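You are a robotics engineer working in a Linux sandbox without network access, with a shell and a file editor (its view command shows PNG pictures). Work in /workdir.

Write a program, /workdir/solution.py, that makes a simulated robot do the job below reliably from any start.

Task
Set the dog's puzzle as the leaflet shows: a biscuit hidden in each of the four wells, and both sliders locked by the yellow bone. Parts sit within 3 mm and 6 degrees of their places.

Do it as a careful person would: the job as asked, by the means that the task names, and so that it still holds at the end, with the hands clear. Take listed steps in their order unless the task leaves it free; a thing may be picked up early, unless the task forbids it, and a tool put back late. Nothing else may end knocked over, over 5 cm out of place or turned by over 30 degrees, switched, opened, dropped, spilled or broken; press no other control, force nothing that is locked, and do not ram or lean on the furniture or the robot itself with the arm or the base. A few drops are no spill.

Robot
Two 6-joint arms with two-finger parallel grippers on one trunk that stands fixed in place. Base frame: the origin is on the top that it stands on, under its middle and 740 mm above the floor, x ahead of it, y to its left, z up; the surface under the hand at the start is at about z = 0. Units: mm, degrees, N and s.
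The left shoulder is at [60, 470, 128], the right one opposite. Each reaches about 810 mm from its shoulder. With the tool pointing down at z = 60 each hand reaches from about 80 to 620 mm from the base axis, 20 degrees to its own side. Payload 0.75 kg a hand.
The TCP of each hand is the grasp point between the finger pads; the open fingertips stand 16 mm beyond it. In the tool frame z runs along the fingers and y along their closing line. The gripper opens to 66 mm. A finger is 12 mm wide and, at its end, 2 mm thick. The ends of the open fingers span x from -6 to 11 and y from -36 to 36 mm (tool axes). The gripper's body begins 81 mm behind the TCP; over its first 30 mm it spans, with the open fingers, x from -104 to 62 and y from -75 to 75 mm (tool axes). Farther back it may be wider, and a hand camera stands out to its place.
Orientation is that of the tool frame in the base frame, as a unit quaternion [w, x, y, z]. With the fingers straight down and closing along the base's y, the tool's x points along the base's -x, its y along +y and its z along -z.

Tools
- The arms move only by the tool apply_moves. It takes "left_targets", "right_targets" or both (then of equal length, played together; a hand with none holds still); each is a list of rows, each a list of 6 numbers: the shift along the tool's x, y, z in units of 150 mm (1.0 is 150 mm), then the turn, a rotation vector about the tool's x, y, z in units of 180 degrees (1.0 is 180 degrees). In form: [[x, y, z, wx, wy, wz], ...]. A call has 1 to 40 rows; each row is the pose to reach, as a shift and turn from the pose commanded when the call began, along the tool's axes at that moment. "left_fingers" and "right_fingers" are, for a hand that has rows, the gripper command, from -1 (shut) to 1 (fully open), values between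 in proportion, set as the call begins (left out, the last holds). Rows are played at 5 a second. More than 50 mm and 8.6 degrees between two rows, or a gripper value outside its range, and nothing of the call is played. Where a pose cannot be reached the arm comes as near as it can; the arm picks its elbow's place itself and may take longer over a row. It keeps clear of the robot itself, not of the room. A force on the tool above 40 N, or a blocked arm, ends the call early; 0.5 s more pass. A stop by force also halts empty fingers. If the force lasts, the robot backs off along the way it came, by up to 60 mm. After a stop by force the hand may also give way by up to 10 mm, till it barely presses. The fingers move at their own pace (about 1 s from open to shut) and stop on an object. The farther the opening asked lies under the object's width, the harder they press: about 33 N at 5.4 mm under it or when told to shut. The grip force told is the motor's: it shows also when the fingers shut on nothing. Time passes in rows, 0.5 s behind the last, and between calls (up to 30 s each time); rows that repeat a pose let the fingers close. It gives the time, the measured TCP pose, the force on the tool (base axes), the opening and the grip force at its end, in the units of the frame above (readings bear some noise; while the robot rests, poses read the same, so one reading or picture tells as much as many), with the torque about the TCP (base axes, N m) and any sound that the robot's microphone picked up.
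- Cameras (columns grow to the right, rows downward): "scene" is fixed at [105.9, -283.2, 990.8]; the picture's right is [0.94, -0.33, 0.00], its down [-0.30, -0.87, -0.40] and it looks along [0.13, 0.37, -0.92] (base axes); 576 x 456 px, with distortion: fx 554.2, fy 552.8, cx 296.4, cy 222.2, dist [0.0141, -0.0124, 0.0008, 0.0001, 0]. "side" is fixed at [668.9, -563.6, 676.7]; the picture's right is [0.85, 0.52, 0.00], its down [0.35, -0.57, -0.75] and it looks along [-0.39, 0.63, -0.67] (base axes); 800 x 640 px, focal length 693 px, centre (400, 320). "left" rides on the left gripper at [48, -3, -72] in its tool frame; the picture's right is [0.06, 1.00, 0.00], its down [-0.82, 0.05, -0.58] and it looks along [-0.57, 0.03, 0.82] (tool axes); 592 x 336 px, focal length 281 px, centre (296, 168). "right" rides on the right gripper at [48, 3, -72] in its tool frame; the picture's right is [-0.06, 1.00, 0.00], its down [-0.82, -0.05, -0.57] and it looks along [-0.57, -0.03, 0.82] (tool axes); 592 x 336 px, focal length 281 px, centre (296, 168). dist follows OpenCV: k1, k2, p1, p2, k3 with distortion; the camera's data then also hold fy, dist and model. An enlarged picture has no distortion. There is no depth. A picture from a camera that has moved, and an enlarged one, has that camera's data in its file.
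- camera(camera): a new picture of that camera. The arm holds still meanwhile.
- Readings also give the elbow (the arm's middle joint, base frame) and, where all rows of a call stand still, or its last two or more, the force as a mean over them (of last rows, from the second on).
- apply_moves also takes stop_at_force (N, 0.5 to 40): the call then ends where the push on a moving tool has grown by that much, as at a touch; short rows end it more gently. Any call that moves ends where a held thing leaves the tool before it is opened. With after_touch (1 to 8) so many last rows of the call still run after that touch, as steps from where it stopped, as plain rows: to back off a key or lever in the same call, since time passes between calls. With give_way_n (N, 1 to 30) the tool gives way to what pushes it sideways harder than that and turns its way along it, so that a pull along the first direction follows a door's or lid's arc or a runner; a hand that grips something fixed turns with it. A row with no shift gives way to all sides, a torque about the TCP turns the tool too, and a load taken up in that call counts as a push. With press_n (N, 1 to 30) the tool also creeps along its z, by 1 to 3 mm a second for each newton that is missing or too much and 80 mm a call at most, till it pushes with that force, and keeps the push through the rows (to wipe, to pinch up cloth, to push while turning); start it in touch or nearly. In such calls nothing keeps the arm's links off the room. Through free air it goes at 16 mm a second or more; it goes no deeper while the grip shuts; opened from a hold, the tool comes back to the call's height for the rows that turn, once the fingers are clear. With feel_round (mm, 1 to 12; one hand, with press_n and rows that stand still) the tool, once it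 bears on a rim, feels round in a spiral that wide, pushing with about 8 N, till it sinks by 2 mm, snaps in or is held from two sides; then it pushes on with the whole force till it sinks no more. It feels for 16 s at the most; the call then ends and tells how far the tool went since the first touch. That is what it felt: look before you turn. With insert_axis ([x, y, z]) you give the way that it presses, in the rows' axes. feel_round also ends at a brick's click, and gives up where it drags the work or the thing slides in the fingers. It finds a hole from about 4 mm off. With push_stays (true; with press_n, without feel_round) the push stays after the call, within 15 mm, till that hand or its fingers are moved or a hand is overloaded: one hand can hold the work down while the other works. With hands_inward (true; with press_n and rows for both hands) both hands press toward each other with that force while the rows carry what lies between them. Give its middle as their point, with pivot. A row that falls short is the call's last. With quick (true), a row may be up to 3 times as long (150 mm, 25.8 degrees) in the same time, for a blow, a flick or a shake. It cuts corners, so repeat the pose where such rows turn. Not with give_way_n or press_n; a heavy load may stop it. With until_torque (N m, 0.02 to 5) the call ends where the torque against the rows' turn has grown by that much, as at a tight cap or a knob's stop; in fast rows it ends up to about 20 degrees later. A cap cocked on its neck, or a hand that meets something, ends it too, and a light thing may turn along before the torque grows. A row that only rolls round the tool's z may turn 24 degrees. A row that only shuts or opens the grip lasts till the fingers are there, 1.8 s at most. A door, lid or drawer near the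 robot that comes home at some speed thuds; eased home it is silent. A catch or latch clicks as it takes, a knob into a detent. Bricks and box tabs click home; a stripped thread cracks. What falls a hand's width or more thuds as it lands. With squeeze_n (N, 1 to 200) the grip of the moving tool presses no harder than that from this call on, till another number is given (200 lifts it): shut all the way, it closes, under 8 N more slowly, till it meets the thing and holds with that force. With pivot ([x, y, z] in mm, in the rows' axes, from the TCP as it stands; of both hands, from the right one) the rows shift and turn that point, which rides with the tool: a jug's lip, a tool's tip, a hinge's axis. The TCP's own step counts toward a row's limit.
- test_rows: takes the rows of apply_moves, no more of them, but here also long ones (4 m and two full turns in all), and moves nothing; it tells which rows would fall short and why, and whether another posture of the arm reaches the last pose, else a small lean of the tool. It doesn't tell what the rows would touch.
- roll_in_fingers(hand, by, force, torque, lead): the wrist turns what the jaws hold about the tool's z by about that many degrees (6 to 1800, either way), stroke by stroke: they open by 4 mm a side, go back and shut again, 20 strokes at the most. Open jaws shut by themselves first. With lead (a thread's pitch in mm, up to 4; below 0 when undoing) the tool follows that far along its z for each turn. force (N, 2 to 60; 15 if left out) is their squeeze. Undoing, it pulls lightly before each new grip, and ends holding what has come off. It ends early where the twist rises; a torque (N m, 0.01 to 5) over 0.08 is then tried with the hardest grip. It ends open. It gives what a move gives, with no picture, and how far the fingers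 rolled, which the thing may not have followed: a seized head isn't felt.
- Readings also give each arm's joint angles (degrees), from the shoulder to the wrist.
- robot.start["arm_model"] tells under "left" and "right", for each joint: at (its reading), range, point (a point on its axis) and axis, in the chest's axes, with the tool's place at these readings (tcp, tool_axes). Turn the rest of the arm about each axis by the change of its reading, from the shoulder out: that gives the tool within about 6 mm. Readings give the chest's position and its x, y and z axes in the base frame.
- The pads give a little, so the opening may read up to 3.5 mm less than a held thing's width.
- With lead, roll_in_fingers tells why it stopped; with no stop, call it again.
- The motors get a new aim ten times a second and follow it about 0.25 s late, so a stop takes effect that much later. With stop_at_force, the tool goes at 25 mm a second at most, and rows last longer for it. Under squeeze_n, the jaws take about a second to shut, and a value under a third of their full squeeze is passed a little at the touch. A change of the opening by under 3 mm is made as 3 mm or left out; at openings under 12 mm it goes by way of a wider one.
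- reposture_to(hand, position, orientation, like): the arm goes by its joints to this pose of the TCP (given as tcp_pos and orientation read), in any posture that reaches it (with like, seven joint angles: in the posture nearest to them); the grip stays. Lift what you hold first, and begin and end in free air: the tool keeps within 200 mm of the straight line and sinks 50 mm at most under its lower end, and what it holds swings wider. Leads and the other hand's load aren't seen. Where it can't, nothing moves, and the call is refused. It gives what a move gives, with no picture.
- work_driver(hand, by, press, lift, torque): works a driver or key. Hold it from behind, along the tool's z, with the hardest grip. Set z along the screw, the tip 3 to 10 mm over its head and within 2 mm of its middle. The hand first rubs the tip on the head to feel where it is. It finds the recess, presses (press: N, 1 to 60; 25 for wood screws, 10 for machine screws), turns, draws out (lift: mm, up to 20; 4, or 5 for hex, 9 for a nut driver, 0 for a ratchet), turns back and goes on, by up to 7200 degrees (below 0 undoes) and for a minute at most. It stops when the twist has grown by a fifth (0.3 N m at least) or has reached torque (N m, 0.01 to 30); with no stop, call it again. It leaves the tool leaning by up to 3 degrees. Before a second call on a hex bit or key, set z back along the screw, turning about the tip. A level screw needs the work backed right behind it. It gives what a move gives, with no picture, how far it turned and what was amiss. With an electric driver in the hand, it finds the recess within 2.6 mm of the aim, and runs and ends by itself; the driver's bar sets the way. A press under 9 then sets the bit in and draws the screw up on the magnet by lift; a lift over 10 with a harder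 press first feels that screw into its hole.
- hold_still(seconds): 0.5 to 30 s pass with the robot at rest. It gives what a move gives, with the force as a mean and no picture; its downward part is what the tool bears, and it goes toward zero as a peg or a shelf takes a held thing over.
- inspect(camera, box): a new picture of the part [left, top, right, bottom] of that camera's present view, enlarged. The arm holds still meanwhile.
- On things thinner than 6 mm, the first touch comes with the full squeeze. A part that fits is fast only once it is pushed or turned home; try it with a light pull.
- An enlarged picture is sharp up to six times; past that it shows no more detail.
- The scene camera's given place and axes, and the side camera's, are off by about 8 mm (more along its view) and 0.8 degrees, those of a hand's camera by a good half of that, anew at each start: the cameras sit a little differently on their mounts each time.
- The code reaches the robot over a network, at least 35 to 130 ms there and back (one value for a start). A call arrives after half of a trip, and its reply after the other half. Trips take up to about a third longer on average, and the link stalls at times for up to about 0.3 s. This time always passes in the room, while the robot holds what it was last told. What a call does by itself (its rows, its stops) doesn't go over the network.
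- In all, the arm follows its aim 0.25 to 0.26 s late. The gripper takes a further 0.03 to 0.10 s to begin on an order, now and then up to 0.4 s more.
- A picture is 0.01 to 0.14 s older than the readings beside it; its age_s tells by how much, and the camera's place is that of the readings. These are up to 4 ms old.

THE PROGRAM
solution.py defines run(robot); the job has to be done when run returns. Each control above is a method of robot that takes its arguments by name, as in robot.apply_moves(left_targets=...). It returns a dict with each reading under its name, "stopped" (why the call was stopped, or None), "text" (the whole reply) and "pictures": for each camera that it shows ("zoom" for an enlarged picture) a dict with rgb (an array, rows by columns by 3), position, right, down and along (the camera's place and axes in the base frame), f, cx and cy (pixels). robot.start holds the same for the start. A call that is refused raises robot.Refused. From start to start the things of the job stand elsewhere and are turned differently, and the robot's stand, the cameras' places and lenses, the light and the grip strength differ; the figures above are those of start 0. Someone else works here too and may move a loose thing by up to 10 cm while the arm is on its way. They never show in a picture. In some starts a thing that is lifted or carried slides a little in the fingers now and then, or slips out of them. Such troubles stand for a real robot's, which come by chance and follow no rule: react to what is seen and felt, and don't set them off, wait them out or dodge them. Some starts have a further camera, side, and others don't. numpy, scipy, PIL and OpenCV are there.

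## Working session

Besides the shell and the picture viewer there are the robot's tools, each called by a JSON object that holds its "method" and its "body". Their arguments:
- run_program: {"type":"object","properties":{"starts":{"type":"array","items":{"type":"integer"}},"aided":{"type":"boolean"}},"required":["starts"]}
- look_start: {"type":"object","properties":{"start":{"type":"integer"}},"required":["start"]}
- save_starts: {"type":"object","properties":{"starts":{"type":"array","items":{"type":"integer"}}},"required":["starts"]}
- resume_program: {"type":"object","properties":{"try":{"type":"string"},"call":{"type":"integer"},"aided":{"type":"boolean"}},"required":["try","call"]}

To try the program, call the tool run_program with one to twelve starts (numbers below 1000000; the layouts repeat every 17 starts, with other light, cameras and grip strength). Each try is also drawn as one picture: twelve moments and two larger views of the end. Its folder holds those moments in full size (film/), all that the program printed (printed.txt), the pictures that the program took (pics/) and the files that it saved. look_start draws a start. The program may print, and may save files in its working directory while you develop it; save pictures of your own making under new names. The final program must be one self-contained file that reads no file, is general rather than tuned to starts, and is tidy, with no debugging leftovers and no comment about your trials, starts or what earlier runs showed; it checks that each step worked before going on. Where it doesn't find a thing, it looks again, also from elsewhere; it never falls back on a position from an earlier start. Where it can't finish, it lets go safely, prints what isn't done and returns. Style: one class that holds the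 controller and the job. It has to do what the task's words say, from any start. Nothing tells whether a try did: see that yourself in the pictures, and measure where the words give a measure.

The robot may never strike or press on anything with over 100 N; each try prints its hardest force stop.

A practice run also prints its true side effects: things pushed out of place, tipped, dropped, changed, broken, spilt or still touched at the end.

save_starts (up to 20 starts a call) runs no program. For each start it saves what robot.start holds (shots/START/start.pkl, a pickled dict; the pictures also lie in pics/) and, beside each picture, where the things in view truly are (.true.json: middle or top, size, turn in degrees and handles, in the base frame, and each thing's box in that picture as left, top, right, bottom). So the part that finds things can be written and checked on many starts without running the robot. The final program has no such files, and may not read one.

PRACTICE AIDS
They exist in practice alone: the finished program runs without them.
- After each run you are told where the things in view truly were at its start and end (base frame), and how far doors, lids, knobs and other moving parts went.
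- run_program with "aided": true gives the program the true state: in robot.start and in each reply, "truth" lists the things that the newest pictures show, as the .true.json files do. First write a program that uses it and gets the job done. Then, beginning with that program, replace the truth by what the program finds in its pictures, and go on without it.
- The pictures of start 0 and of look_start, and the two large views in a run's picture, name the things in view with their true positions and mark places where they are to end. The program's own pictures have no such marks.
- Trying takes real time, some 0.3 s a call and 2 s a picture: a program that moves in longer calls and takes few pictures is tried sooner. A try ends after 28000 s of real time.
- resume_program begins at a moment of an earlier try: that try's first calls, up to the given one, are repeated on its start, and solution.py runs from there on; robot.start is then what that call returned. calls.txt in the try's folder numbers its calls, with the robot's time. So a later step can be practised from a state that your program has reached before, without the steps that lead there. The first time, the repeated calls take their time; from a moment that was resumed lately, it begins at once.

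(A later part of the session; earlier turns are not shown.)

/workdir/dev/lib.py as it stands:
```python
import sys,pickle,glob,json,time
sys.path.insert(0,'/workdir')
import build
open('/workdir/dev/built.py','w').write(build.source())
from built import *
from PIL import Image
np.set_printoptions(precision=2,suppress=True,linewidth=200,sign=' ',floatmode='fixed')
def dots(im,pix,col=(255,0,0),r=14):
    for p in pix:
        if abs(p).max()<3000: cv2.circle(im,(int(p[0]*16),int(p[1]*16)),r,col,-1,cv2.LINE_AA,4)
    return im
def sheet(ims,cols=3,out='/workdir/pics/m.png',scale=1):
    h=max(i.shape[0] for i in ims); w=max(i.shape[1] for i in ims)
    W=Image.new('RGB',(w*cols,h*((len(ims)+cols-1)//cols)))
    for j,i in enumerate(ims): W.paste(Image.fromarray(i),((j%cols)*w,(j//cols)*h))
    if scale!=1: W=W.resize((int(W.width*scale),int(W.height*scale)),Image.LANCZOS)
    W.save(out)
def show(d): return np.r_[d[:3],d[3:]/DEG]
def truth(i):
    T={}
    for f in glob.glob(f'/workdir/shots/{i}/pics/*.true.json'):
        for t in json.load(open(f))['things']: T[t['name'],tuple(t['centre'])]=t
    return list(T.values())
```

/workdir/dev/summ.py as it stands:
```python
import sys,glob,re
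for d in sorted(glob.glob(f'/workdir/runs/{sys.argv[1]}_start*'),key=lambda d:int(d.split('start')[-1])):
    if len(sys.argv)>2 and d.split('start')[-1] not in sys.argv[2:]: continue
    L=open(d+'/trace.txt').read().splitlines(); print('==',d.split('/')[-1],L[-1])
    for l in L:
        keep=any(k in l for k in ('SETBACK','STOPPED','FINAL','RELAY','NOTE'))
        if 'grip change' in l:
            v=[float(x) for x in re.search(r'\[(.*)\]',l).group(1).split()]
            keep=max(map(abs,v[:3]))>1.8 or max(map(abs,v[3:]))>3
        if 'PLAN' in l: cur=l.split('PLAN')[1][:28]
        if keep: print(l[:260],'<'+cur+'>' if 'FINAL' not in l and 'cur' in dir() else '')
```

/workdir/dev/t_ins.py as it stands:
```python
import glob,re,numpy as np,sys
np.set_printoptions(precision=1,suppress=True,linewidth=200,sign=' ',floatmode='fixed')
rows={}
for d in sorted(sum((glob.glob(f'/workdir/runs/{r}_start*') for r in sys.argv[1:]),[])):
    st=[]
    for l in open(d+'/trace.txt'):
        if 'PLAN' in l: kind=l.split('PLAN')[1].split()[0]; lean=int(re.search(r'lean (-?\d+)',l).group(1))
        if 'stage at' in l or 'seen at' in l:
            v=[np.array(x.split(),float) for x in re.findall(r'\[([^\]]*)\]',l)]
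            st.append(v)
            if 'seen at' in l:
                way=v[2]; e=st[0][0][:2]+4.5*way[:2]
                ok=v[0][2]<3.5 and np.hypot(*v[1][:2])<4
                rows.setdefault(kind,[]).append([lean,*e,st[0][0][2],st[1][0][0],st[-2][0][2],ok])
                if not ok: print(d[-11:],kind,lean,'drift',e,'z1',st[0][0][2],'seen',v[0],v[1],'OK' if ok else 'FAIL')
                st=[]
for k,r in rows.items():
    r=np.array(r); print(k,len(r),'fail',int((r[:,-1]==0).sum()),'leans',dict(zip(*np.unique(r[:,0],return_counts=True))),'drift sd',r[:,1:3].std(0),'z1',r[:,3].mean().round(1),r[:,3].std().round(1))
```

{"method": "run_program", "body": {"starts": [43,45,51,52,53,54,55,56,57,58,59,60], "aided": true}}

```text
start 43: the program ran to its end; ended at 560 s after 396 calls; force stops 0; side effects: none; picture: runs/023_start43/film.png
truly, at the start (base frame, mm): dog puzzle board middle [368.0, -108.0, 21.0], turned -82.0 degrees; dog biscuit middle [175.0, -35.0, 8.0], turned 164.0 degrees; dog biscuit middle [244.0, 60.0, 8.0], turned 101.0 degrees; dog biscuit middle [443.0, 80.0, 8.0], turned -125.0 degrees; dog biscuit middle [336.0, 221.0, 8.0], turned -55.0 degrees; blue slider middle [377.0, 89.0, 18.0], turned 0.0 degrees; blue slider middle [347.0, -320.0, 18.0], turned 90.0 degrees; yellow bone block middle [458.0, -429.0, 17.0], turned -22.0 degrees; red round cover middle [160.0, -248.0, 26.0], turned -90.0 degrees; green square cover middle [357.0, 294.0, 20.0], turned -133.0 degrees; leaflet middle [640.0, -10.0, 133.0], turned -76.0 degrees
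truly, at the end (base frame, mm): dog puzzle board middle [367.0, -113.0, 21.0], turned -81.0 degrees; dog biscuit middle [336.0, -174.0, 17.0], turned 99.0 degrees; dog biscuit middle [320.0, -64.0, 17.0], turned 32.0 degrees; dog biscuit middle [405.0, -54.0, 17.0], turned -148.0 degrees; dog biscuit middle [421.0, -156.0, 17.0], turned 164.0 degrees; blue slider middle [336.0, -174.0, 47.0], turned 99.0 degrees; blue slider middle [320.0, -63.0, 47.0], turned 99.0 degrees; yellow bone block middle [328.0, -120.0, 46.0], turned 99.0 degrees; red round cover middle [404.0, -55.0, 55.0], turned -96.0 degrees; green square cover middle [421.0, -157.0, 49.0], turned 99.0 degrees
The puzzle is set.
 396  560.1 END cpu 16

start 45: the program ran to its end; ended at 540 s after 388 calls; force stops 0; side effects: none; picture: runs/023_start45/film.png
truly, at the start (base frame, mm): dog puzzle board middle [285.0, 14.0, 21.0], turned -120.0 degrees; dog biscuit middle [85.0, 170.0, 8.0], turned 136.0 degrees; dog biscuit middle [193.0, 369.0, 8.0], turned -57.0 degrees; dog biscuit middle [194.0, 233.0, 8.0], turned -75.0 degrees; dog biscuit middle [116.0, 240.0, 8.0], turned -156.0 degrees; blue slider middle [340.0, 221.0, 18.0], turned -79.0 degrees; blue slider middle [387.0, -339.0, 18.0], turned 51.0 degrees; yellow bone block middle [253.0, -234.0, 17.0], turned 140.0 degrees; red round cover middle [392.0, -176.0, 26.0], turned 95.0 degrees; green square cover middle [361.0, 305.0, 20.0], turned 160.0 degrees; leaflet middle [562.0, 11.0, 133.0], turned -87.0 degrees
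truly, at the end (base frame, mm): dog puzzle board middle [282.0, 13.0, 21.0], turned -119.0 degrees; dog biscuit middle [347.0, 36.0, 17.0], turned 166.0 degrees; dog biscuit middle [296.0, -54.0, 17.0], turned 154.0 degrees; dog biscuit middle [221.0, -14.0, 17.0], turned -69.0 degrees; dog biscuit middle [274.0, 83.0, 17.0], turned -118.0 degrees; blue slider middle [275.0, 81.0, 47.0], turned 61.0 degrees; blue slider middle [219.0, -16.0, 47.0], turned 61.0 degrees; yellow bone block middle [247.0, 31.0, 46.0], turned -119.0 degrees; red round cover middle [348.0, 35.0, 55.0], turned 108.0 degrees; green square cover middle [296.0, -54.0, 49.0], turned 61.0 degrees
The puzzle is set.
 388  540.2 END cpu 16

start 51: the program ran to its end; ended at 509 s after 369 calls; force stops 0; side effects: none; picture: runs/023_start51/film.png
truly, at the start (base frame, mm): dog puzzle board middle [356.0, 23.0, 21.0], turned -84.0 degrees; dog biscuit middle [188.0, 38.0, 8.0], turned -76.0 degrees; dog biscuit middle [165.0, 224.0, 8.0], turned 82.0 degrees; dog biscuit middle [162.0, 106.0, 8.0], turned 42.0 degrees; dog biscuit middle [262.0, 236.0, 8.0], turned 154.0 degrees; blue slider middle [369.0, 212.0, 18.0], turned 172.0 degrees; blue slider middle [378.0, -181.0, 18.0], turned -9.0 degrees; yellow bone block middle [193.0, -121.0, 17.0], turned 39.0 degrees; red round cover middle [471.0, -257.0, 26.0], turned 173.0 degrees; green square cover middle [506.0, 126.0, 20.0], turned -180.0 degrees; leaflet middle [645.0, 67.0, 133.0], turned -90.0 degrees
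truly, at the end (base frame, mm): dog puzzle board middle [351.0, 15.0, 21.0], turned -83.0 degrees; dog biscuit middle [317.0, -43.0, 17.0], turned -144.0 degrees; dog biscuit middle [389.0, 72.0, 17.0], turned 113.0 degrees; dog biscuit middle [402.0, -30.0, 17.0], turned 9.0 degrees; dog biscuit middle [306.0, 67.0, 17.0], turned 140.0 degrees; blue slider middle [305.0, 67.0, 47.0], turned 97.0 degrees; blue slider middle [317.0, -44.0, 47.0], turned 97.0 degrees; yellow bone block middle [310.0, 9.0, 46.0], turned 97.0 degrees; red round cover middle [391.0, 72.0, 55.0], turned -162.0 degrees; green square cover middle [403.0, -30.0, 49.0], turned -173.0 degrees
The puzzle is set.
 369  508.9 END cpu 16

start 52: the program ran to its end; ended at 757 s after 518 calls; force stops 0; side effects: none; picture: runs/023_start52/film.png
truly, at the start (base frame, mm): dog puzzle board middle [352.0, 49.0, 21.0], turned 12.0 degrees; dog biscuit middle [307.0, -190.0, 8.0], turned 6.0 degrees; dog biscuit middle [252.0, -252.0, 8.0], turned -2.0 degrees; dog biscuit middle [-2.0, -146.0, 8.0], turned 12.0 degrees; dog biscuit middle [4.0, -205.0, 8.0], turned 139.0 degrees; blue slider middle [108.0, -156.0, 18.0], turned 151.0 degrees; blue slider middle [82.0, 304.0, 18.0], turned 2.0 degrees; yellow bone block middle [198.0, 274.0, 17.0], turned 86.0 degrees; red round cover middle [151.0, 90.0, 26.0], turned 155.0 degrees; green square cover middle [378.0, -196.0, 20.0], turned -8.0 degrees
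truly, at the end (base frame, mm): dog puzzle board middle [350.0, 46.0, 21.0], turned 11.0 degrees; blue slider middle [413.0, 17.0, 47.0], turned -169.0 degrees; blue slider middle [304.0, -4.0, 47.0], turned -169.0 degrees; yellow bone block middle [358.0, 5.0, 46.0], turned 11.0 degrees; red round cover middle [290.0, 81.0, 55.0], turned 168.0 degrees; green square cover middle [391.0, 101.0, 49.0], turned 11.0 degrees
Setback: the square cover does not lie in its place
The puzzle is set.
 518  756.4 END cpu 20

start 53: the program ran to its end; ended at 779 s after 576 calls; force stops 0; side effects: none; picture: runs/023_start53/film.png
truly, at the start (base frame, mm): dog puzzle board middle [350.0, 9.0, 21.0], turned 170.0 degrees; dog biscuit middle [374.0, -197.0, 8.0], turned -108.0 degrees; dog biscuit middle [214.0, -271.0, 8.0], turned 128.0 degrees; dog biscuit middle [157.0, -223.0, 8.0], turned 46.0 degrees; dog biscuit middle [4.0, -251.0, 8.0], turned 93.0 degrees; blue slider middle [47.0, -135.0, 18.0], turned -99.0 degrees; blue slider middle [-5.0, 225.0, 18.0], turned -141.0 degrees; yellow bone block middle [352.0, 239.0, 17.0], turned -126.0 degrees; red round cover middle [135.0, -29.0, 26.0], turned 115.0 degrees; green square cover middle [219.0, -164.0, 20.0], turned 78.0 degrees
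truly, at the end (base frame, mm): dog puzzle board middle [345.0, 8.0, 21.0], turned 171.0 degrees; blue slider middle [296.0, 57.0, 47.0], turned 171.0 degrees; blue slider middle [407.0, 40.0, 47.0], turned 171.0 degrees; yellow bone block middle [352.0, 49.0, 46.0], turned -9.0 degrees; red round cover middle [389.0, -46.0, 55.0], turned 48.0 degrees; green square cover middle [286.0, -29.0, 49.0], turned 81.0 degrees
Setback: the biscuit is not where it was
Setback: the slider is not where it was
Setback: the slider is not where it was
Setback: the square cover does not lie in its place
The puzzle is set.
 576  778.9 END cpu 27

start 54: the program ran to its end; ended at 551 s after 388 calls; force stops 0; side effects: none; picture: runs/023_start54/film.png
truly, at the start (base frame, mm): dog puzzle board middle [193.0, 9.0, 21.0], turned 164.0 degrees; dog biscuit middle [121.0, 205.0, 8.0], turned 95.0 degrees; dog biscuit middle [125.0, 264.0, 8.0], turned -52.0 degrees; dog biscuit middle [229.0, 206.0, 8.0], turned 66.0 degrees; dog biscuit middle [208.0, 302.0, 8.0], turned 133.0 degrees; blue slider middle [306.0, 243.0, 18.0], turned 1.0 degrees; blue slider middle [251.0, -254.0, 18.0], turned -129.0 degrees; yellow bone block middle [284.0, -352.0, 17.0], turned 164.0 degrees; red round cover middle [405.0, -160.0, 26.0], turned 14.0 degrees; green square cover middle [347.0, 386.0, 20.0], turned 133.0 degrees; leaflet middle [563.0, 181.0, 133.0], turned -71.0 degrees
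truly, at the end (base frame, mm): dog puzzle board middle [193.0, 3.0, 21.0], turned 163.0 degrees; dog biscuit middle [231.0, -55.0, 17.0], turned 78.0 degrees; dog biscuit middle [258.0, 26.0, 17.0], turned -101.0 degrees; dog biscuit middle [130.0, -25.0, 17.0], turned 149.0 degrees; dog biscuit middle [151.0, 57.0, 17.0], turned 86.0 degrees; blue slider middle [258.0, 25.0, 47.0], turned -17.0 degrees; blue slider middle [151.0, 57.0, 47.0], turned 163.0 degrees; yellow bone block middle [206.0, 41.0, 46.0], turned 163.0 degrees; red round cover middle [231.0, -56.0, 55.0], turned -141.0 degrees; green square cover middle [130.0, -25.0, 49.0], turned -107.0 degrees
The puzzle is set.
 388  550.6 END cpu 17

start 55: the program ran to its end; ended at 666 s after 484 calls; force stops 0; side effects: none; picture: runs/023_start55/film.png
truly, at the start (base frame, mm): dog puzzle board middle [213.0, -97.0, 21.0], turned -180.0 degrees; dog biscuit middle [355.0, 61.0, 8.0], turned 12.0 degrees; dog biscuit middle [285.0, 185.0, 8.0], turned 50.0 degrees; dog biscuit middle [432.0, 24.0, 8.0], turned -33.0 degrees; dog biscuit middle [388.0, 210.0, 8.0], turned -165.0 degrees; blue slider middle [463.0, 124.0, 18.0], turned -3.0 degrees; blue slider middle [340.0, -245.0, 18.0], turned 166.0 degrees; yellow bone block middle [132.0, -323.0, 17.0], turned -28.0 degrees; red round cover middle [242.0, -277.0, 26.0], turned 33.0 degrees; green square cover middle [316.0, 308.0, 20.0], turned -15.0 degrees; leaflet middle [631.0, -97.0, 133.0], turned -90.0 degrees
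truly, at the end (base frame, mm): dog puzzle board middle [207.0, -97.0, 21.0], turned -178.0 degrees; dog biscuit middle [152.0, -61.0, 17.0], turned -13.0 degrees; dog biscuit middle [157.0, -144.0, 17.0], turned -77.0 degrees; dog biscuit middle [260.0, -138.0, 17.0], turned -16.0 degrees; dog biscuit middle [260.0, -56.0, 17.0], turned 167.0 degrees; blue slider middle [150.0, -60.0, 47.0], turned 2.0 degrees; blue slider middle [261.0, -55.0, 47.0], turned 2.0 degrees; yellow bone block middle [205.0, -56.0, 46.0], turned 2.0 degrees; red round cover middle [260.0, -142.0, 55.0], turned -70.0 degrees; green square cover middle [156.0, -145.0, 49.0], turned 2.0 degrees
Setback: the left hand finds no free way
The puzzle is set.
 484  666.3 END cpu 18

start 56: the program ran to its end; ended at 552 s after 391 calls; force stops 0; side effects: none; picture: runs/023_start56/film.png
truly, at the start (base frame, mm): dog puzzle board middle [245.0, 10.0, 21.0], turned 137.0 degrees; dog biscuit middle [234.0, 221.0, 8.0], turned -103.0 degrees; dog biscuit middle [253.0, 272.0, 8.0], turned -14.0 degrees; dog biscuit middle [315.0, 250.0, 8.0], turned -86.0 degrees; dog biscuit middle [373.0, 280.0, 8.0], turned 67.0 degrees; blue slider middle [477.0, 101.0, 18.0], turned 114.0 degrees; blue slider middle [299.0, -316.0, 18.0], turned 159.0 degrees; yellow bone block middle [198.0, -230.0, 17.0], turned 177.0 degrees; red round cover middle [479.0, -200.0, 26.0], turned 169.0 degrees; green square cover middle [468.0, 314.0, 20.0], turned -37.0 degrees; leaflet middle [662.0, 50.0, 133.0], turned -82.0 degrees
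truly, at the end (base frame, mm): dog puzzle board middle [242.0, 8.0, 21.0], turned 138.0 degrees; dog biscuit middle [249.0, -61.0, 17.0], turned -103.0 degrees; dog biscuit middle [230.0, 75.0, 17.0], turned 32.0 degrees; dog biscuit middle [310.0, 1.0, 17.0], turned 7.0 degrees; dog biscuit middle [174.0, 9.0, 17.0], turned -110.0 degrees; blue slider middle [228.0, 75.0, 47.0], turned 137.0 degrees; blue slider middle [311.0, 0.0, 47.0], turned 138.0 degrees; yellow bone block middle [270.0, 38.0, 46.0], turned 138.0 degrees; red round cover middle [249.0, -62.0, 55.0], turned -158.0 degrees; green square cover middle [173.0, 10.0, 49.0], turned 138.0 degrees
The puzzle is set.
 391  552.2 END cpu 17

start 57: the program ran to its end; ended at 570 s after 416 calls; force stops 0; side effects: none; picture: runs/023_start57/film.png
truly, at the start (base frame, mm): dog puzzle board middle [235.0, -42.0, 21.0], turned 28.0 degrees; dog biscuit middle [186.0, 129.0, 8.0], turned -64.0 degrees; dog biscuit middle [148.0, 283.0, 8.0], turned -57.0 degrees; dog biscuit middle [322.0, 209.0, 8.0], turned 60.0 degrees; dog biscuit middle [291.0, 309.0, 8.0], turned 67.0 degrees; blue slider middle [438.0, 224.0, 18.0], turned 110.0 degrees; blue slider middle [304.0, -372.0, 18.0], turned 136.0 degrees; yellow bone block middle [493.0, -245.0, 17.0], turned 25.0 degrees; red round cover middle [210.0, -317.0, 26.0], turned -109.0 degrees; green square cover middle [359.0, 300.0, 20.0], turned -30.0 degrees; leaflet middle [640.0, 60.0, 133.0], turned -96.0 degrees
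truly, at the end (base frame, mm): dog puzzle board middle [235.0, -44.0, 21.0], turned 29.0 degrees; dog biscuit middle [208.0, -106.0, 17.0], turned -83.0 degrees; dog biscuit middle [260.0, 22.0, 17.0], turned -32.0 degrees; dog biscuit middle [303.0, -50.0, 17.0], turned 42.0 degrees; dog biscuit middle [167.0, -28.0, 17.0], turned -73.0 degrees; blue slider middle [304.0, -52.0, 47.0], turned 29.0 degrees; blue slider middle [205.0, -105.0, 47.0], turned -151.0 degrees; yellow bone block middle [254.0, -80.0, 46.0], turned -151.0 degrees; red round cover middle [168.0, -29.0, 55.0], turned -66.0 degrees; green square cover middle [259.0, 22.0, 49.0], turned -61.0 degrees
The puzzle is set.
 416  569.7 END cpu 17

start 58: the program ran to its end; ended at 534 s after 394 calls; force stops 0; side effects: none; picture: runs/023_start58/film.png
truly, at the start (base frame, mm): dog puzzle board middle [308.0, -64.0, 21.0], turned -180.0 degrees; dog biscuit middle [265.0, 106.0, 8.0], turned -91.0 degrees; dog biscuit middle [206.0, 140.0, 8.0], turned 158.0 degrees; dog biscuit middle [258.0, 166.0, 8.0], turned -132.0 degrees; dog biscuit middle [198.0, 251.0, 8.0], turned 165.0 degrees; blue slider middle [418.0, 126.0, 18.0], turned -173.0 degrees; blue slider middle [283.0, -294.0, 18.0], turned -17.0 degrees; yellow bone block middle [160.0, -241.0, 17.0], turned 74.0 degrees; red round cover middle [380.0, -206.0, 26.0], turned 110.0 degrees; green square cover middle [304.0, 319.0, 20.0], turned 172.0 degrees; leaflet middle [586.0, -112.0, 133.0], turned -97.0 degrees
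truly, at the end (base frame, mm): dog puzzle board middle [305.0, -65.0, 21.0], turned -180.0 degrees; dog biscuit middle [356.0, -112.0, 17.0], turned -120.0 degrees; dog biscuit middle [249.0, -27.0, 17.0], turned 141.0 degrees; dog biscuit middle [254.0, -110.0, 17.0], turned -31.0 degrees; dog biscuit middle [358.0, -25.0, 17.0], turned 152.0 degrees; blue slider middle [249.0, -25.0, 47.0], turned -180.0 degrees; blue slider middle [360.0, -25.0, 47.0], turned 1.0 degrees; yellow bone block middle [304.0, -25.0, 46.0], turned 0.0 degrees; red round cover middle [357.0, -111.0, 55.0], turned 126.0 degrees; green square cover middle [252.0, -110.0, 49.0], turned -180.0 degrees
The puzzle is set.
 394  534.2 END cpu 17

start 59: the program ran to its end; ended at 544 s after 389 calls; force stops 0; side effects: none; picture: runs/023_start59/film.png
truly, at the start (base frame, mm): dog puzzle board middle [219.0, 12.0, 21.0], turned -11.0 degrees; dog biscuit middle [234.0, 201.0, 8.0], turned 77.0 degrees; dog biscuit middle [251.0, 265.0, 8.0], turned -53.0 degrees; dog biscuit middle [325.0, 179.0, 8.0], turned 2.0 degrees; dog biscuit middle [332.0, 294.0, 8.0], turned 102.0 degrees; blue slider middle [462.0, 129.0, 18.0], turned -60.0 degrees; blue slider middle [325.0, -422.0, 18.0], turned -52.0 degrees; yellow bone block middle [292.0, -294.0, 17.0], turned 104.0 degrees; red round cover middle [209.0, -146.0, 26.0], turned 95.0 degrees; green square cover middle [494.0, 214.0, 20.0], turned -106.0 degrees; leaflet middle [632.0, -152.0, 133.0], turned -104.0 degrees
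truly, at the end (base frame, mm): dog puzzle board middle [218.0, 12.0, 21.0], turned -11.0 degrees; blue slider middle [265.0, -38.0, 47.0], turned -11.0 degrees; blue slider middle [155.0, -15.0, 47.0], turned 169.0 degrees; yellow bone block middle [209.0, -27.0, 46.0], turned -11.0 degrees; red round cover middle [177.0, 66.0, 55.0], turned 113.0 degrees; green square cover middle [278.0, 48.0, 49.0], turned -101.0 degrees
The puzzle is set.
 389  544.2 END cpu 17

start 60: the program ran to its end; ended at 601 s after 427 calls; force stops 0; side effects: none; picture: runs/023_start60/film.png
truly, at the start (base frame, mm): dog puzzle board middle [368.0, -108.0, 21.0], turned -82.0 degrees; dog biscuit middle [175.0, -35.0, 8.0], turned 164.0 degrees; dog biscuit middle [244.0, 60.0, 8.0], turned 101.0 degrees; dog biscuit middle [443.0, 80.0, 8.0], turned -125.0 degrees; dog biscuit middle [336.0, 221.0, 8.0], turned -55.0 degrees; blue slider middle [377.0, 89.0, 18.0], turned 0.0 degrees; blue slider middle [347.0, -320.0, 18.0], turned 90.0 degrees; yellow bone block middle [458.0, -429.0, 17.0], turned -22.0 degrees; red round cover middle [160.0, -248.0, 26.0], turned -90.0 degrees; green square cover middle [357.0, 294.0, 20.0], turned -133.0 degrees; leaflet middle [640.0, -10.0, 133.0], turned -76.0 degrees
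truly, at the end (base frame, mm): dog puzzle board middle [364.0, -115.0, 21.0], turned -81.0 degrees; dog biscuit middle [334.0, -179.0, 17.0], turned 129.0 degrees; dog biscuit middle [417.0, -159.0, 17.0], turned 128.0 degrees; blue slider middle [334.0, -176.0, 47.0], turned 99.0 degrees; blue slider middle [315.0, -67.0, 47.0], turned 99.0 degrees; yellow bone block middle [324.0, -122.0, 46.0], turned 99.0 degrees; red round cover middle [399.0, -56.0, 55.0], turned -95.0 degrees; green square cover middle [417.0, -159.0, 49.0], turned 99.0 degrees
The puzzle is set.
 427  601.1 END cpu 18
```

```bash
cd /workdir/dev && python3 summ.py 023 | grep -v "centre from\|centred to" | cut -c1-200; grep -h BISC ../runs/023*/trace.txt | sed 's/ tilt 0 yaw -\?0//g' | cut -c13-; python3 t_ins.py 023 | sed 's/np.float64//g;s/np.int64//g'
```

```text
== 023_start43  396  560.1 END cpu 16
 120  169.6 PLAN biscuit left [339 220] -> [150 0] RELAY yaw 330 lean 0 cost 9.6 < biscuit left [339 220] -> [>
 339  469.3 PLAN square cover left [360 294] -> [170 0] RELAY yaw 285 lean 0 cost 8.2 < square cover left [360 294]>
 386  545.4     grip change [-2.1 -2.3 -3.2 -0.3 -0.0 -0.4] 18.1 < square cover right [170 1] >
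 396  560.1 FINAL sl[-1.2 1.4 0.5] tilt 0 yaw 0 | sl[-0.1 -0.2 0.5] tilt 0 yaw 0 | bo[0.8 0.4 0.0] tilt 0 yaw 0 | ro[0.5 -0.4 0.0] tilt 0 yaw -0 | sq[-0.1 0.5 0.0] tilt 0 yaw 0 
== 023_start45  388  540.2 END cpu 16
   8   11.5 NOTE mount share 0.84 < square cover right [170 1] >
 334  461.6     grip change [1.9 -2.0 1.1 -1.5 -3.0 -0.0] 18.9 < round cover right [389 -167>
 369  513.3     grip change [1.1 -2.0 -1.6 -1.2 1.1 -2.6] 19.2 < square cover left [359 309]>
 388  540.2 FINAL sl[-0.6 0.9 0.5] tilt 0 yaw 0 | sl[0.4 -1.0 0.5] tilt 0 yaw 0 | bo[1.2 0.7 0.0] tilt 0 yaw 0 | ro[0.8 1.1 0.0] tilt 0 yaw 0 | sq[-0.2 -1.3 0.0] tilt 0 yaw 0 
== 023_start51  369  508.9 END cpu 16
 113  169.8     grip change [-0.4 0.5 -8.2 -0.2 0.1 0.0] 25.1 < biscuit left [164 226] -> [>
 242  336.7     grip change [-2.1 1.8 -1.0 1.2 1.4 -0.3] 19.1 < slider right [384 -177] -> >
 369  508.9 FINAL sl[-1.7 0.7 0.5] tilt 0 yaw 0 | sl[-1.1 -0.9 0.5] tilt 0 yaw 0 | bo[1.0 -1.4 0.0] tilt 0 yaw 0 | ro[0.3 0.6 0.0] tilt 0 yaw 0 | sq[-1.0 0.1 0.0] tilt 0 yaw 0 
== 023_start52  518  756.4 END cpu 20
 397  576.9     grip change [9.7 7.3 -5.6 -7.3 1.3 2.9] 19.0 < square cover right [388 -20>
 402  585.2     grip change [2.8 1.6 2.1 12.4 -10.8 -4.0] 19.0 < square cover right [388 -20>
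 430  631.4 SETBACK in inspect : the square cover does not lie in its place  < square cover right [388 -20>
 434  636.5 NOTE search square cover < square cover right [388 -20>
 439  644.8 NOTE stray square cover ('[390.4 85.5 34.3]', 'tilt 2 share 0.93 match 0.87 hug 0.94') true [-2.0 -3.2 3.2] tilt 0 yaw -1 < square cover right [388 -20>
 465  684.0     grip change [-0.6 0.2 2.3 11.4 -4.2 3.2] 17.9 < square cover left [390 86] >
 518  756.4 FINAL sl[0.8 -0.3 0.5] tilt 0 yaw 0 | sl[0.8 -0.5 0.5] tilt 0 yaw 0 | bo[0.0 -1.8 0.0] tilt 0 yaw 0 | ro[-0.2 -0.2 0.0] tilt 0 yaw 0 | sq[-1.3 0.2 0.0] tilt 0 yaw 0 
== 023_start53  576  778.9 END cpu 27
 154  208.6 SETBACK in pick : the biscuit is not where it was  < biscuit right [590 -331] ->>
 175  240.3     grip change [-0.1 -0.1 0.4 5.1 -1.9 -0.0] 25.6 < biscuit right [153 -227] ->>
 258  366.0 SETBACK in pick : the slider is not where it was  < slider left [-3 224] -> [-5>
 262  369.2 SETBACK in pick : the slider is not where it was  < slider left [21 173] -> [-5>
 465  641.5     grip change [4.5 -2.4 -2.0 -1.1 -4.3 0.3] 17.8 < square cover right [216 -16>
 499  678.3 SETBACK in inspect : the square cover does not lie in its place  < square cover right [216 -16>
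 503  685.1 NOTE search square cover < square cover right [216 -16>
 508  692.5 NOTE stray square cover ('[282.2 -44.5 30.5]', 'tilt 12 share 1.00 match 0.96 hug 0.99') true [-1.6 -7.3 3.1] tilt 12 yaw 0 < square cover right [216 -16>
 544  735.5     grip change [-3.3 0.7 0.8 0.9 5.4 -0.9] 17.6 < square cover right [282 -45>
 576  778.9 FINAL sl[-0.7 -1.3 0.5] tilt 0 yaw 0 | sl[0.6 -0.7 0.5] tilt 0 yaw 0 | bo[-0.5 -1.6 0.0] tilt 0 yaw 0 | ro[0.1 0.5 0.0] tilt 0 yaw 0 | sq[0.5 -0.2 0.0] tilt 0 yaw 0 
== 023_start54  388  550.6 END cpu 17
   8   12.0 NOTE mount share 0.78 < square cover right [282 -45>
 388  550.6 FINAL sl[-0.2 -0.0 0.5] tilt 0 yaw 0 | sl[0.5 0.6 0.5] tilt 0 yaw 0 | bo[-1.3 -0.1 -0.0] tilt 0 yaw 0 | ro[-1.6 -0.7 -0.0] tilt 0 yaw 0 | sq[0.1 -0.8 -0.0] tilt 0 yaw 0 
== 023_start55  484  666.3 END cpu 18
 197  275.0 SETBACK in travel : the left hand finds no free way  < biscuit left [284 181] -> [>
 224  317.3     grip change [1.4 0.9 -7.9 1.0 -2.6 0.0] 25.3 < biscuit left [331 204] -> [>
 484  666.3 FINAL sl[0.1 -0.1 0.5] tilt 0 yaw 0 | sl[0.2 1.0 0.5] tilt 0 yaw 0 | bo[0.6 -1.0 -0.0] tilt 0 yaw 0 | ro[0.6 0.8 -0.0] tilt 0 yaw 0 | sq[0.6 0.2 -0.0] tilt 0 yaw 0 
== 023_start56  391  552.2 END cpu 17
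 260  371.9     grip change [2.1 0.8 2.1 -0.3 0.2 0.1] 19.0 < slider left [481 95] -> [56>
 391  552.2 FINAL sl[-1.1 -0.2 0.5] tilt 0 yaw 0 | sl[-0.3 -0.4 0.5] tilt 0 yaw -1 | bo[-0.7 -1.0 0.0] tilt 0 yaw 0 | ro[-0.0 1.3 0.0] tilt 0 yaw 0 | sq[0.6 -1.3 0.0] tilt 0 yaw 0 
== 023_start57  416  569.7 END cpu 17
 279  385.1     grip change [1.6 -1.6 1.1 -4.8 -2.1 0.0] 18.6 < slider left [439 226] -> [5>
 416  569.7 FINAL sl[-0.3 1.2 0.5] tilt 0 yaw 0 | sl[1.0 -0.4 0.5] tilt 0 yaw 0 | bo[-0.8 -0.7 0.0] tilt 0 yaw 0 | ro[0.7 -0.4 0.0] tilt 0 yaw 0 | sq[1.0 0.1 0.0] tilt 0 yaw 0 
== 023_start58  394  534.2 END cpu 17
 394  534.2 FINAL sl[0.5 0.0 0.5] tilt 0 yaw 1 | sl[0.5 -0.0 0.5] tilt 0 yaw 0 | bo[1.0 -0.0 0.0] tilt 0 yaw 0 | ro[0.0 0.0 0.0] tilt 0 yaw 0 | sq[1.0 -1.0 0.0] tilt 0 yaw 0 
== 023_start59  389  544.2 END cpu 17
 208  289.7     grip change [1.4 -0.2 1.9 0.8 -0.7 0.4] 17.8 < slider right [327 -423] -> >
 265  371.9     grip change [2.5 0.7 2.3 1.0 0.6 -0.0] 17.5 < slider left [468 126] -> [5>
 389  544.2 FINAL sl[-1.2 1.5 0.5] tilt 0 yaw 0 | sl[0.2 -0.1 0.5] tilt 0 yaw 0 | bo[-1.4 -0.0 0.0] tilt 0 yaw 0 | ro[1.4 -0.8 0.0] tilt 0 yaw 0 | sq[0.0 0.8 0.0] tilt 0 yaw 0 
== 023_start60  427  601.1 END cpu 18
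 136  194.1 PLAN biscuit left [339 218] -> [150 0] RELAY yaw 345 lean 0 cost 9.6 < biscuit left [339 218] -> [>
 259  366.5     grip change [0.2 1.8 -0.9 -4.2 3.7 2.9] 17.4 < slider right [377 83] -> [5>
 266  373.6     grip change [-0.8 -2.6 1.7 5.1 -5.0 -2.9] 17.4 < slider right [377 83] -> [5>
 280  389.8     grip change [1.3 2.7 -1.0 2.6 1.1 0.8] 17.4 < slider right [377 83] -> [5>
 363  502.4 PLAN square cover left [362 291] -> [170 0] RELAY yaw 300 lean 0 cost 8.2 < square cover left [362 291]>
 417  586.1     grip change [0.4 -2.6 -0.9 -3.1 -2.0 -0.3] 17.8 < square cover right [169 2] >
 427  601.1 FINAL sl[0.4 -0.9 0.5] tilt 0 yaw 0 | sl[0.1 0.8 0.5] tilt 0 yaw 0 | bo[0.7 -0.6 0.0] tilt 0 yaw 0 | ro[-0.8 -2.2 0.0] tilt 0 yaw -0 | sq[-0.3 -0.5 0.0] tilt 0 yaw 0 
BISC [-0.2 1.2 0.0] | [-0.1 -0.2 0.0] | [-0.3 0.8 0.0] | [-1.1 0.6 0.0]
BISC [-1.8 -0.9 0.0] | [-2.3 -0.3 0.0] | [0.4 -0.3 0.0] | [-0.2 -1.3 0.0]
BISC [-1.6 1.7 0.0] | [-2.1 -0.8 0.0] | [0.1 -1.3 0.0] | [-1.1 -0.9 0.0]
BISC None | None | None | None
BISC None | None | None | None
BISC [0.1 -1.0 -0.0] | [0.5 0.6 -0.0] | [-1.3 -1.6 -0.0] | [0.1 -0.8 -0.0]
BISC [1.1 0.9 -0.0] | [-1.8 2.1 -0.0] | [0.5 -3.2 -0.0] | [-0.4 -0.8 -0.0]
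BISC [0.3 -0.3 0.0] | [-1.8 -1.8 0.0] | [0.6 0.6 0.0] | [-0.8 -1.2 0.0]
BISC [1.8 -1.1 0.0] | [1.1 1.8 0.0] | [0.3 1.0 0.0] | [1.9 -0.4 0.0]
BISC [2.5 0.0 0.0] | [0.5 2.0 0.0] | [1.0 1.0 0.0] | [-1.0 -1.0 0.0]
BISC [108.9 85.0 0.0] | [-2.1 85.0 0.0] | [105.4 -1.0 0.0] | [1.4 -1.0 0.0]
BISC [114.0 0.4 0.0] | [3.0 0.4 0.0] | [103.7 -0.5 0.0] | [-0.3 -0.5 0.0]
023_start52 square 30 drift [-1.2  0.7] z1 5.6 seen [ 5.4  7.0 -3.3] [-7.0  1.1  3.4] FAIL
023_start52 square 0 drift [-1.3  1.1] z1 6.2 seen [-1.4  1.7  1.2] [  4.5  11.6   3.0] FAIL
023_start52 square 0 drift [ 2.4  1.2] z1 7.5 seen [ 0.2  1.4  4.2] [-0.5 -0.0 -0.3] FAIL
023_start52 square 0 drift [-2.5 -1.5] z1 4.4 seen [-0.5  1.3  4.0] [-0.2 -0.1  0.2] FAIL
023_start53 square 10 drift [ 0.6  2.0] z1 5.9 seen [ 2.3  1.8  4.4] [-0.2 -0.4 -0.1] FAIL
023_start53 square 10 drift [ 0.1  2.7] z1 7.3 seen [ 0.8  6.5  5.8] [ 5.0 -0.7 -0.6] FAIL
023_start57 slider 20 drift [ 1.9  4.8] z1 2.8 seen [ 2.8 -0.6  3.4] [-5.2 -1.8  0.3] FAIL
023_start60 slider 30 drift [ 5.6  1.1] z1 7.3 seen [ 2.4 -2.5 -0.8] [ 4.6 -4.3  2.7] FAIL
slider 26 fail 2 leans {(-20.0): (1), (0.0): (7), (10.0): (6), (20.0): (9), (30.0): (3)} drift sd [ 3.0  2.6] z1 6.7 2.3
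bone 12 fail 0 leans {(-10.0): (2), (0.0): (4), (10.0): (4), (20.0): (2)} drift sd [ 2.0  1.8] z1 9.9 1.9
round 12 fail 0 leans {(0.0): (5), (10.0): (4), (20.0): (2), (30.0): (1)} drift sd [ 1.6  2.1] z1 4.1 2.2
square 20 fail 6 leans {(-10.0): (1), (0.0): (7), (10.0): (6), (20.0): (1), (30.0): (5)} drift sd [ 1.7  2.0] z1 6.0 1.6
```

```bash
cd /workdir/dev && awk '$1>=384 && $1<=431' ../runs/023_start52/trace.txt | grep -v "glide\|board True" | cut -c1-130 | sed 's/ lead.*//'; python3 ov.py 023_start52 389 392 397 402 407 412 417 422 424
```

```text
 384  559.9     settle True 1 calls miss [-0.3 -0.4 -0.8] [0.1 -0.1 0.0]
 385  559.9       fit square cover share 0.79 n 78 match 0.84 seen 0.83 [-0.0 -0.0 0.0 -0.1 0.1 -0.0]
 385  559.9     grip change [-0.0 -0.0 0.0 -0.1 0.1 -0.0] 19.4
 385  559.9       boardfit share 0.93 n 43 [0.3 0.3 0.3 0.2 0.2 0.3]
 385  559.9       boardfit share 0.93 n 43 [0.3 0.3 0.4 0.2 0.2 0.3]
 385  559.9     board False [0.0 0.0 0.2 0.0 0.0 0.0]
 387  562.6     settle True 2 calls miss [-0.7 -0.3 -1.2] [-0.3 0.2 -0.2]
 388  562.6       fit square cover share 0.82 n 77 match 0.84 seen 0.83 [-0.0 -0.1 0.1 -0.1 0.1 -0.0]
 388  562.6     grip change [-0.0 -0.1 0.1 -0.1 0.1 -0.0] 19.4
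 388  562.6       boardfit share 0.96 n 45 [0.3 0.3 0.3 0.2 0.2 0.3]
 388  562.6       boardfit share 0.96 n 45 [0.3 0.3 0.3 0.2 0.2 0.3]
 388  562.6     board False [0.0 0.0 0.2 0.0 0.0 0.0]
 391  566.5     settle True 3 calls miss [-0.1 0.0 -1.2] [-0.2 0.3 -0.1]
 392  566.5       fit square cover share 0.81 n 80 match 0.83 seen 0.83 [-0.0 0.0 0.1 0.0 0.1 0.1]
 392  566.5     grip change [-0.0 0.0 0.1 0.0 0.1 0.1] 19.4
 392  566.5       boardfit share 0.93 n 43 [0.3 0.3 0.3 0.2 0.2 0.3]
 392  566.5       boardfit share 0.93 n 43 [0.3 0.3 0.4 0.2 0.2 0.3]
 392  566.5     board False [0.0 0.0 0.2 0.0 0.0 0.0]
 393  568.1     stage at [3.3 5.2 5.6] rot [4.6 -4.9 0.4] way [-1.0 -1.0 0.0]
 394  570.4     stage at [-3.8 0.7 6.8] rot [5.3 -5.2 0.2] way [-1.0 -1.0 0.0]
 395  571.6     stage at [-3.8 0.7 6.8] rot [5.7 -4.8 0.1] way [-1.0 -1.0 0.0]
 396  576.9     stage at [-3.8 1.4 3.0] rot [0.6 -0.0 0.4] way [-1.0 -1.0 0.0]
 397  576.9       fit square cover share 0.07 n 5 match 0.80 seen 0.76 [-0.0 -0.0 0.0 -0.6 -0.3 0.3]
 397  576.9       fit square cover share 0.61 n 62 match 0.90 seen 0.91 [9.7 7.3 -5.6 -7.3 1.3 2.9]
 397  576.9     grip change [9.7 7.3 -5.6 -7.3 1.3 2.9] 19.0
 397  576.9       boardfit share 0.93 n 66 [0.4 0.3 0.3 0.2 0.2 0.3]
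 397  576.9     seen at [5.4 7.0 -3.3] rot [-7.0 1.1 3.4] way [-1.0 -1.0 0.0]
 400  583.9       travel 14 miss [-0.6 0.9 -0.4] low 49 stretch 0.85
 401  585.2     settle True 1 calls miss [0.4 -0.5 0.0] [0.3 0.2 -0.3]
 402  585.2       fit square cover share 0.50 n 64 match 0.83 seen 0.92 [-0.1 0.5 0.2 0.5 0.0 0.5]
 402  585.2       fit square cover share 0.75 n 85 match 0.85 seen 0.87 [2.8 1.6 2.1 12.4 -10.8 -4.0]
 402  585.2     grip change [2.8 1.6 2.1 12.4 -10.8 -4.0] 19.0
 402  585.2       boardfit share 0.77 n 65 [0.3 0.3 0.3 0.2 0.2 0.3]
 402  585.2       boardfit share 0.77 n 65 [0.3 0.3 0.3 0.2 0.2 0.3]
 405  592.8     settle True 3 calls miss [0.6 -0.1 -1.4] [0.0 0.0 -0.1]
 406  592.8       fit square cover share 0.76 n 86 match 0.91 seen 0.87 [-0.1 -0.1 0.2 -0.1 0.5 0.1]
 406  592.8     grip change [-0.1 -0.1 0.2 -0.1 0.5 0.1] 18.6
 406  592.8       boardfit share 0.73 n 60 [0.2 0.3 0.3 0.2 0.2 0.2]
 406  592.8       boardfit share 0.73 n 60 [0.3 0.3 0.3 0.3 0.2 0.3]
 408  595.5     settle True 2 calls miss [-0.2 -0.1 -2.6] [-0.2 0.0 -0.1]
 409  595.5       fit square cover share 0.79 n 89 match 0.91 seen 0.87 [-0.1 -0.0 0.0 0.0 0.4 0.0]
 409  595.5     grip change [-0.1 -0.0 0.0 0.0 0.4 0.0] 19.0
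 409  595.5       boardfit share 0.78 n 66 [0.2 0.2 0.3 0.2 0.2 0.2]
 409  595.5       boardfit share 0.78 n 66 [0.3 0.3 0.3 0.2 0.2 0.3]
 412  599.4     settle True 3 calls miss [-0.5 -0.6 -0.4] [-0.6 0.4 -0.1]
 413  599.4       fit square cover share 0.78 n 88 match 0.90 seen 0.87 [0.0 0.0 -0.1 0.0 0.2 0.0]
 413  599.4     grip change [0.0 0.0 -0.1 0.0 0.2 0.0] 18.6
 413  599.4       boardfit share 0.76 n 65 [0.2 0.2 0.3 0.2 0.2 0.2]
 413  599.4       boardfit share 0.76 n 65 [0.2 0.3 0.3 0.2 0.2 0.3]
 414  601.4     stage at [3.2 2.1 6.0] rot [4.4 -4.6 -0.0] way [-1.0 -1.0 0.0]
 415  603.9     stage at [-3.1 -4.1 6.0] rot [4.6 -4.6 0.0] way [-1.0 -1.0 0.0]
 416  605.2     stage at [-2.7 -3.3 5.2] rot [4.9 -5.0 0.4] way [-1.0 -1.0 0.0]
 417  612.0     stage at [-1.6 -1.1 2.7] rot [0.4 0.3 -0.3] way [-1.0 -1.0 0.0]
 418  612.0       fit square cover share 0.77 n 87 match 0.93 seen 0.87 [-0.4 -0.2 -0.2 -0.2 0.7 -0.0]
 418  612.0     grip change [-0.4 -0.2 -0.2 -0.2 0.7 -0.0] 18.6
 418  612.0       boardfit share 0.93 n 75 [0.1 0.2 0.2 0.1 0.2 0.2]
 418  612.0     seen at [-2.0 -2.6 1.8] rot [-0.0 0.9 -0.4] way [-1.0 -1.0 0.0]
 422  617.4       travel 20 miss [-1.1 -2.5 -0.6] low 112 stretch 0.95
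 423  617.4       boardfit share 0.99 n 183 [0.1 0.1 0.2 0.1 0.1 0.1]
 423  617.4   INSPECT square cover share 0.29 n 44 hug 0.25 afloat 64 [-0.6 -0.1 -0.0 0.0 -0.0 -1.4] true [-9.4 -15.6 8.0] tilt 0 
 424  622.6       travel 36 miss [-1.1 -0.7 15.6] low 263 stretch 0.64
 425  626.7       travel 36 miss [-1.3 -1.4 -4.6] low 155 stretch 0.93
 427  627.5       boardfit share 0.98 n 199 [0.1 0.2 0.2 0.1 0.1 0.1]
 427  627.5   INSPECT square cover share 0.00 n 0 hug 0.00 afloat 0 [0.0 -0.0 0.0 0.0 0.0 0.0] true [-9.4 -15.6 8.0] tilt 0 yaw -1
 428  630.6       travel 36 miss [-2.0 -1.3 -4.4] low 155 stretch 0.92
 430  631.4       boardfit share 0.98 n 118 [0.2 0.2 0.3 0.2 0.2 0.2]
 430  631.4   INSPECT square cover share 0.00 n 0 hug 0.00 afloat 0 [0.0 0.0 -0.0 -0.0 -0.0 -0.0] true [-9.4 -15.6 8.0] tilt 0 yaw
 430  631.4 SETBACK in inspect : the square cover does not lie in its place Traceback (most recent call last):
  File "/workdir/dev/ov.py", line 31, in <module>
    else: ims.append(draw(L[int(a)]))
                          ~^^^^^^^^
KeyError: 389
```

```bash
cd /workdir/dev && awk '$1>=368 && $1<=384' ../runs/023_start52/trace.txt | grep -v "glide\|board True" | cut -c1-130 | sed 's/ lead.*//' | grep -v "grip change"; C=$(awk '$1>=368 && $1<=384 && /fit square/ {print $1}' ../runs/023_start52/trace.txt | uniq | tail -4 | tr '\n' ' '); python3 ov.py 023_start52 $C 397 402 413 418 423
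```

```text
 369  540.4       travel 16 miss [-1.7 -0.6 -2.6] low 50 stretch 0.56
 370  540.4       fit square cover share 1.00 n 84 match 0.99 seen 0.62 [-1.5 -1.2 -0.1 -0.0 0.1 -0.0]
 371  541.6     settle True 0 calls miss [0.4 1.1 -3.2] [0.1 0.4 0.1]
 373  543.5       fit square cover share 0.98 n 80 match 0.99 seen 0.86 [0.0 -0.1 0.3 -0.2 0.1 -0.1]
 374  544.9     settle True 1 calls miss [-0.2 1.0 0.6] [0.2 -0.3 0.4]
 377  547.0       fit square cover share 1.00 n 55 match 0.98 seen 0.75 [-0.2 0.3 0.6 -0.0 0.1 -0.1]
 377  547.0   picked span 19.4 grip err [-1.0 -0.2 -0.1 0.1 0.5 -0.7]
 379  552.1       travel 28 miss [-1.9 0.0 -7.4] low 79 stretch 0.77
 380  552.1       fit square cover share 0.94 n 96 match 0.96 seen 0.83 [0.3 0.2 -0.5 -0.1 0.5 0.5]
 380  552.1       boardfit share 0.97 n 105 [0.2 0.1 0.1 0.1 0.1 0.1]
 381  557.1       travel 14 miss [1.9 -2.3 -2.3] low 47 stretch 0.91
 382  558.5     settle True 1 calls miss [-1.2 -0.5 -1.8] [0.4 0.1 -0.2]
 383  558.5       fit square cover share 0.85 n 86 match 0.84 seen 0.83 [-0.2 -0.2 0.3 -0.0 0.2 0.2]
 383  558.5       boardfit share 0.91 n 48 [0.3 0.3 0.3 0.2 0.2 0.3]
 383  558.5       boardfit share 0.92 n 49 [0.3 0.3 0.3 0.2 0.2 0.3]
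 383  558.5     board False [0.0 0.0 0.2 0.0 0.0 0.0]
 384  559.9     settle True 1 calls miss [-0.3 -0.4 -0.8] [0.1 -0.1 0.0]
```

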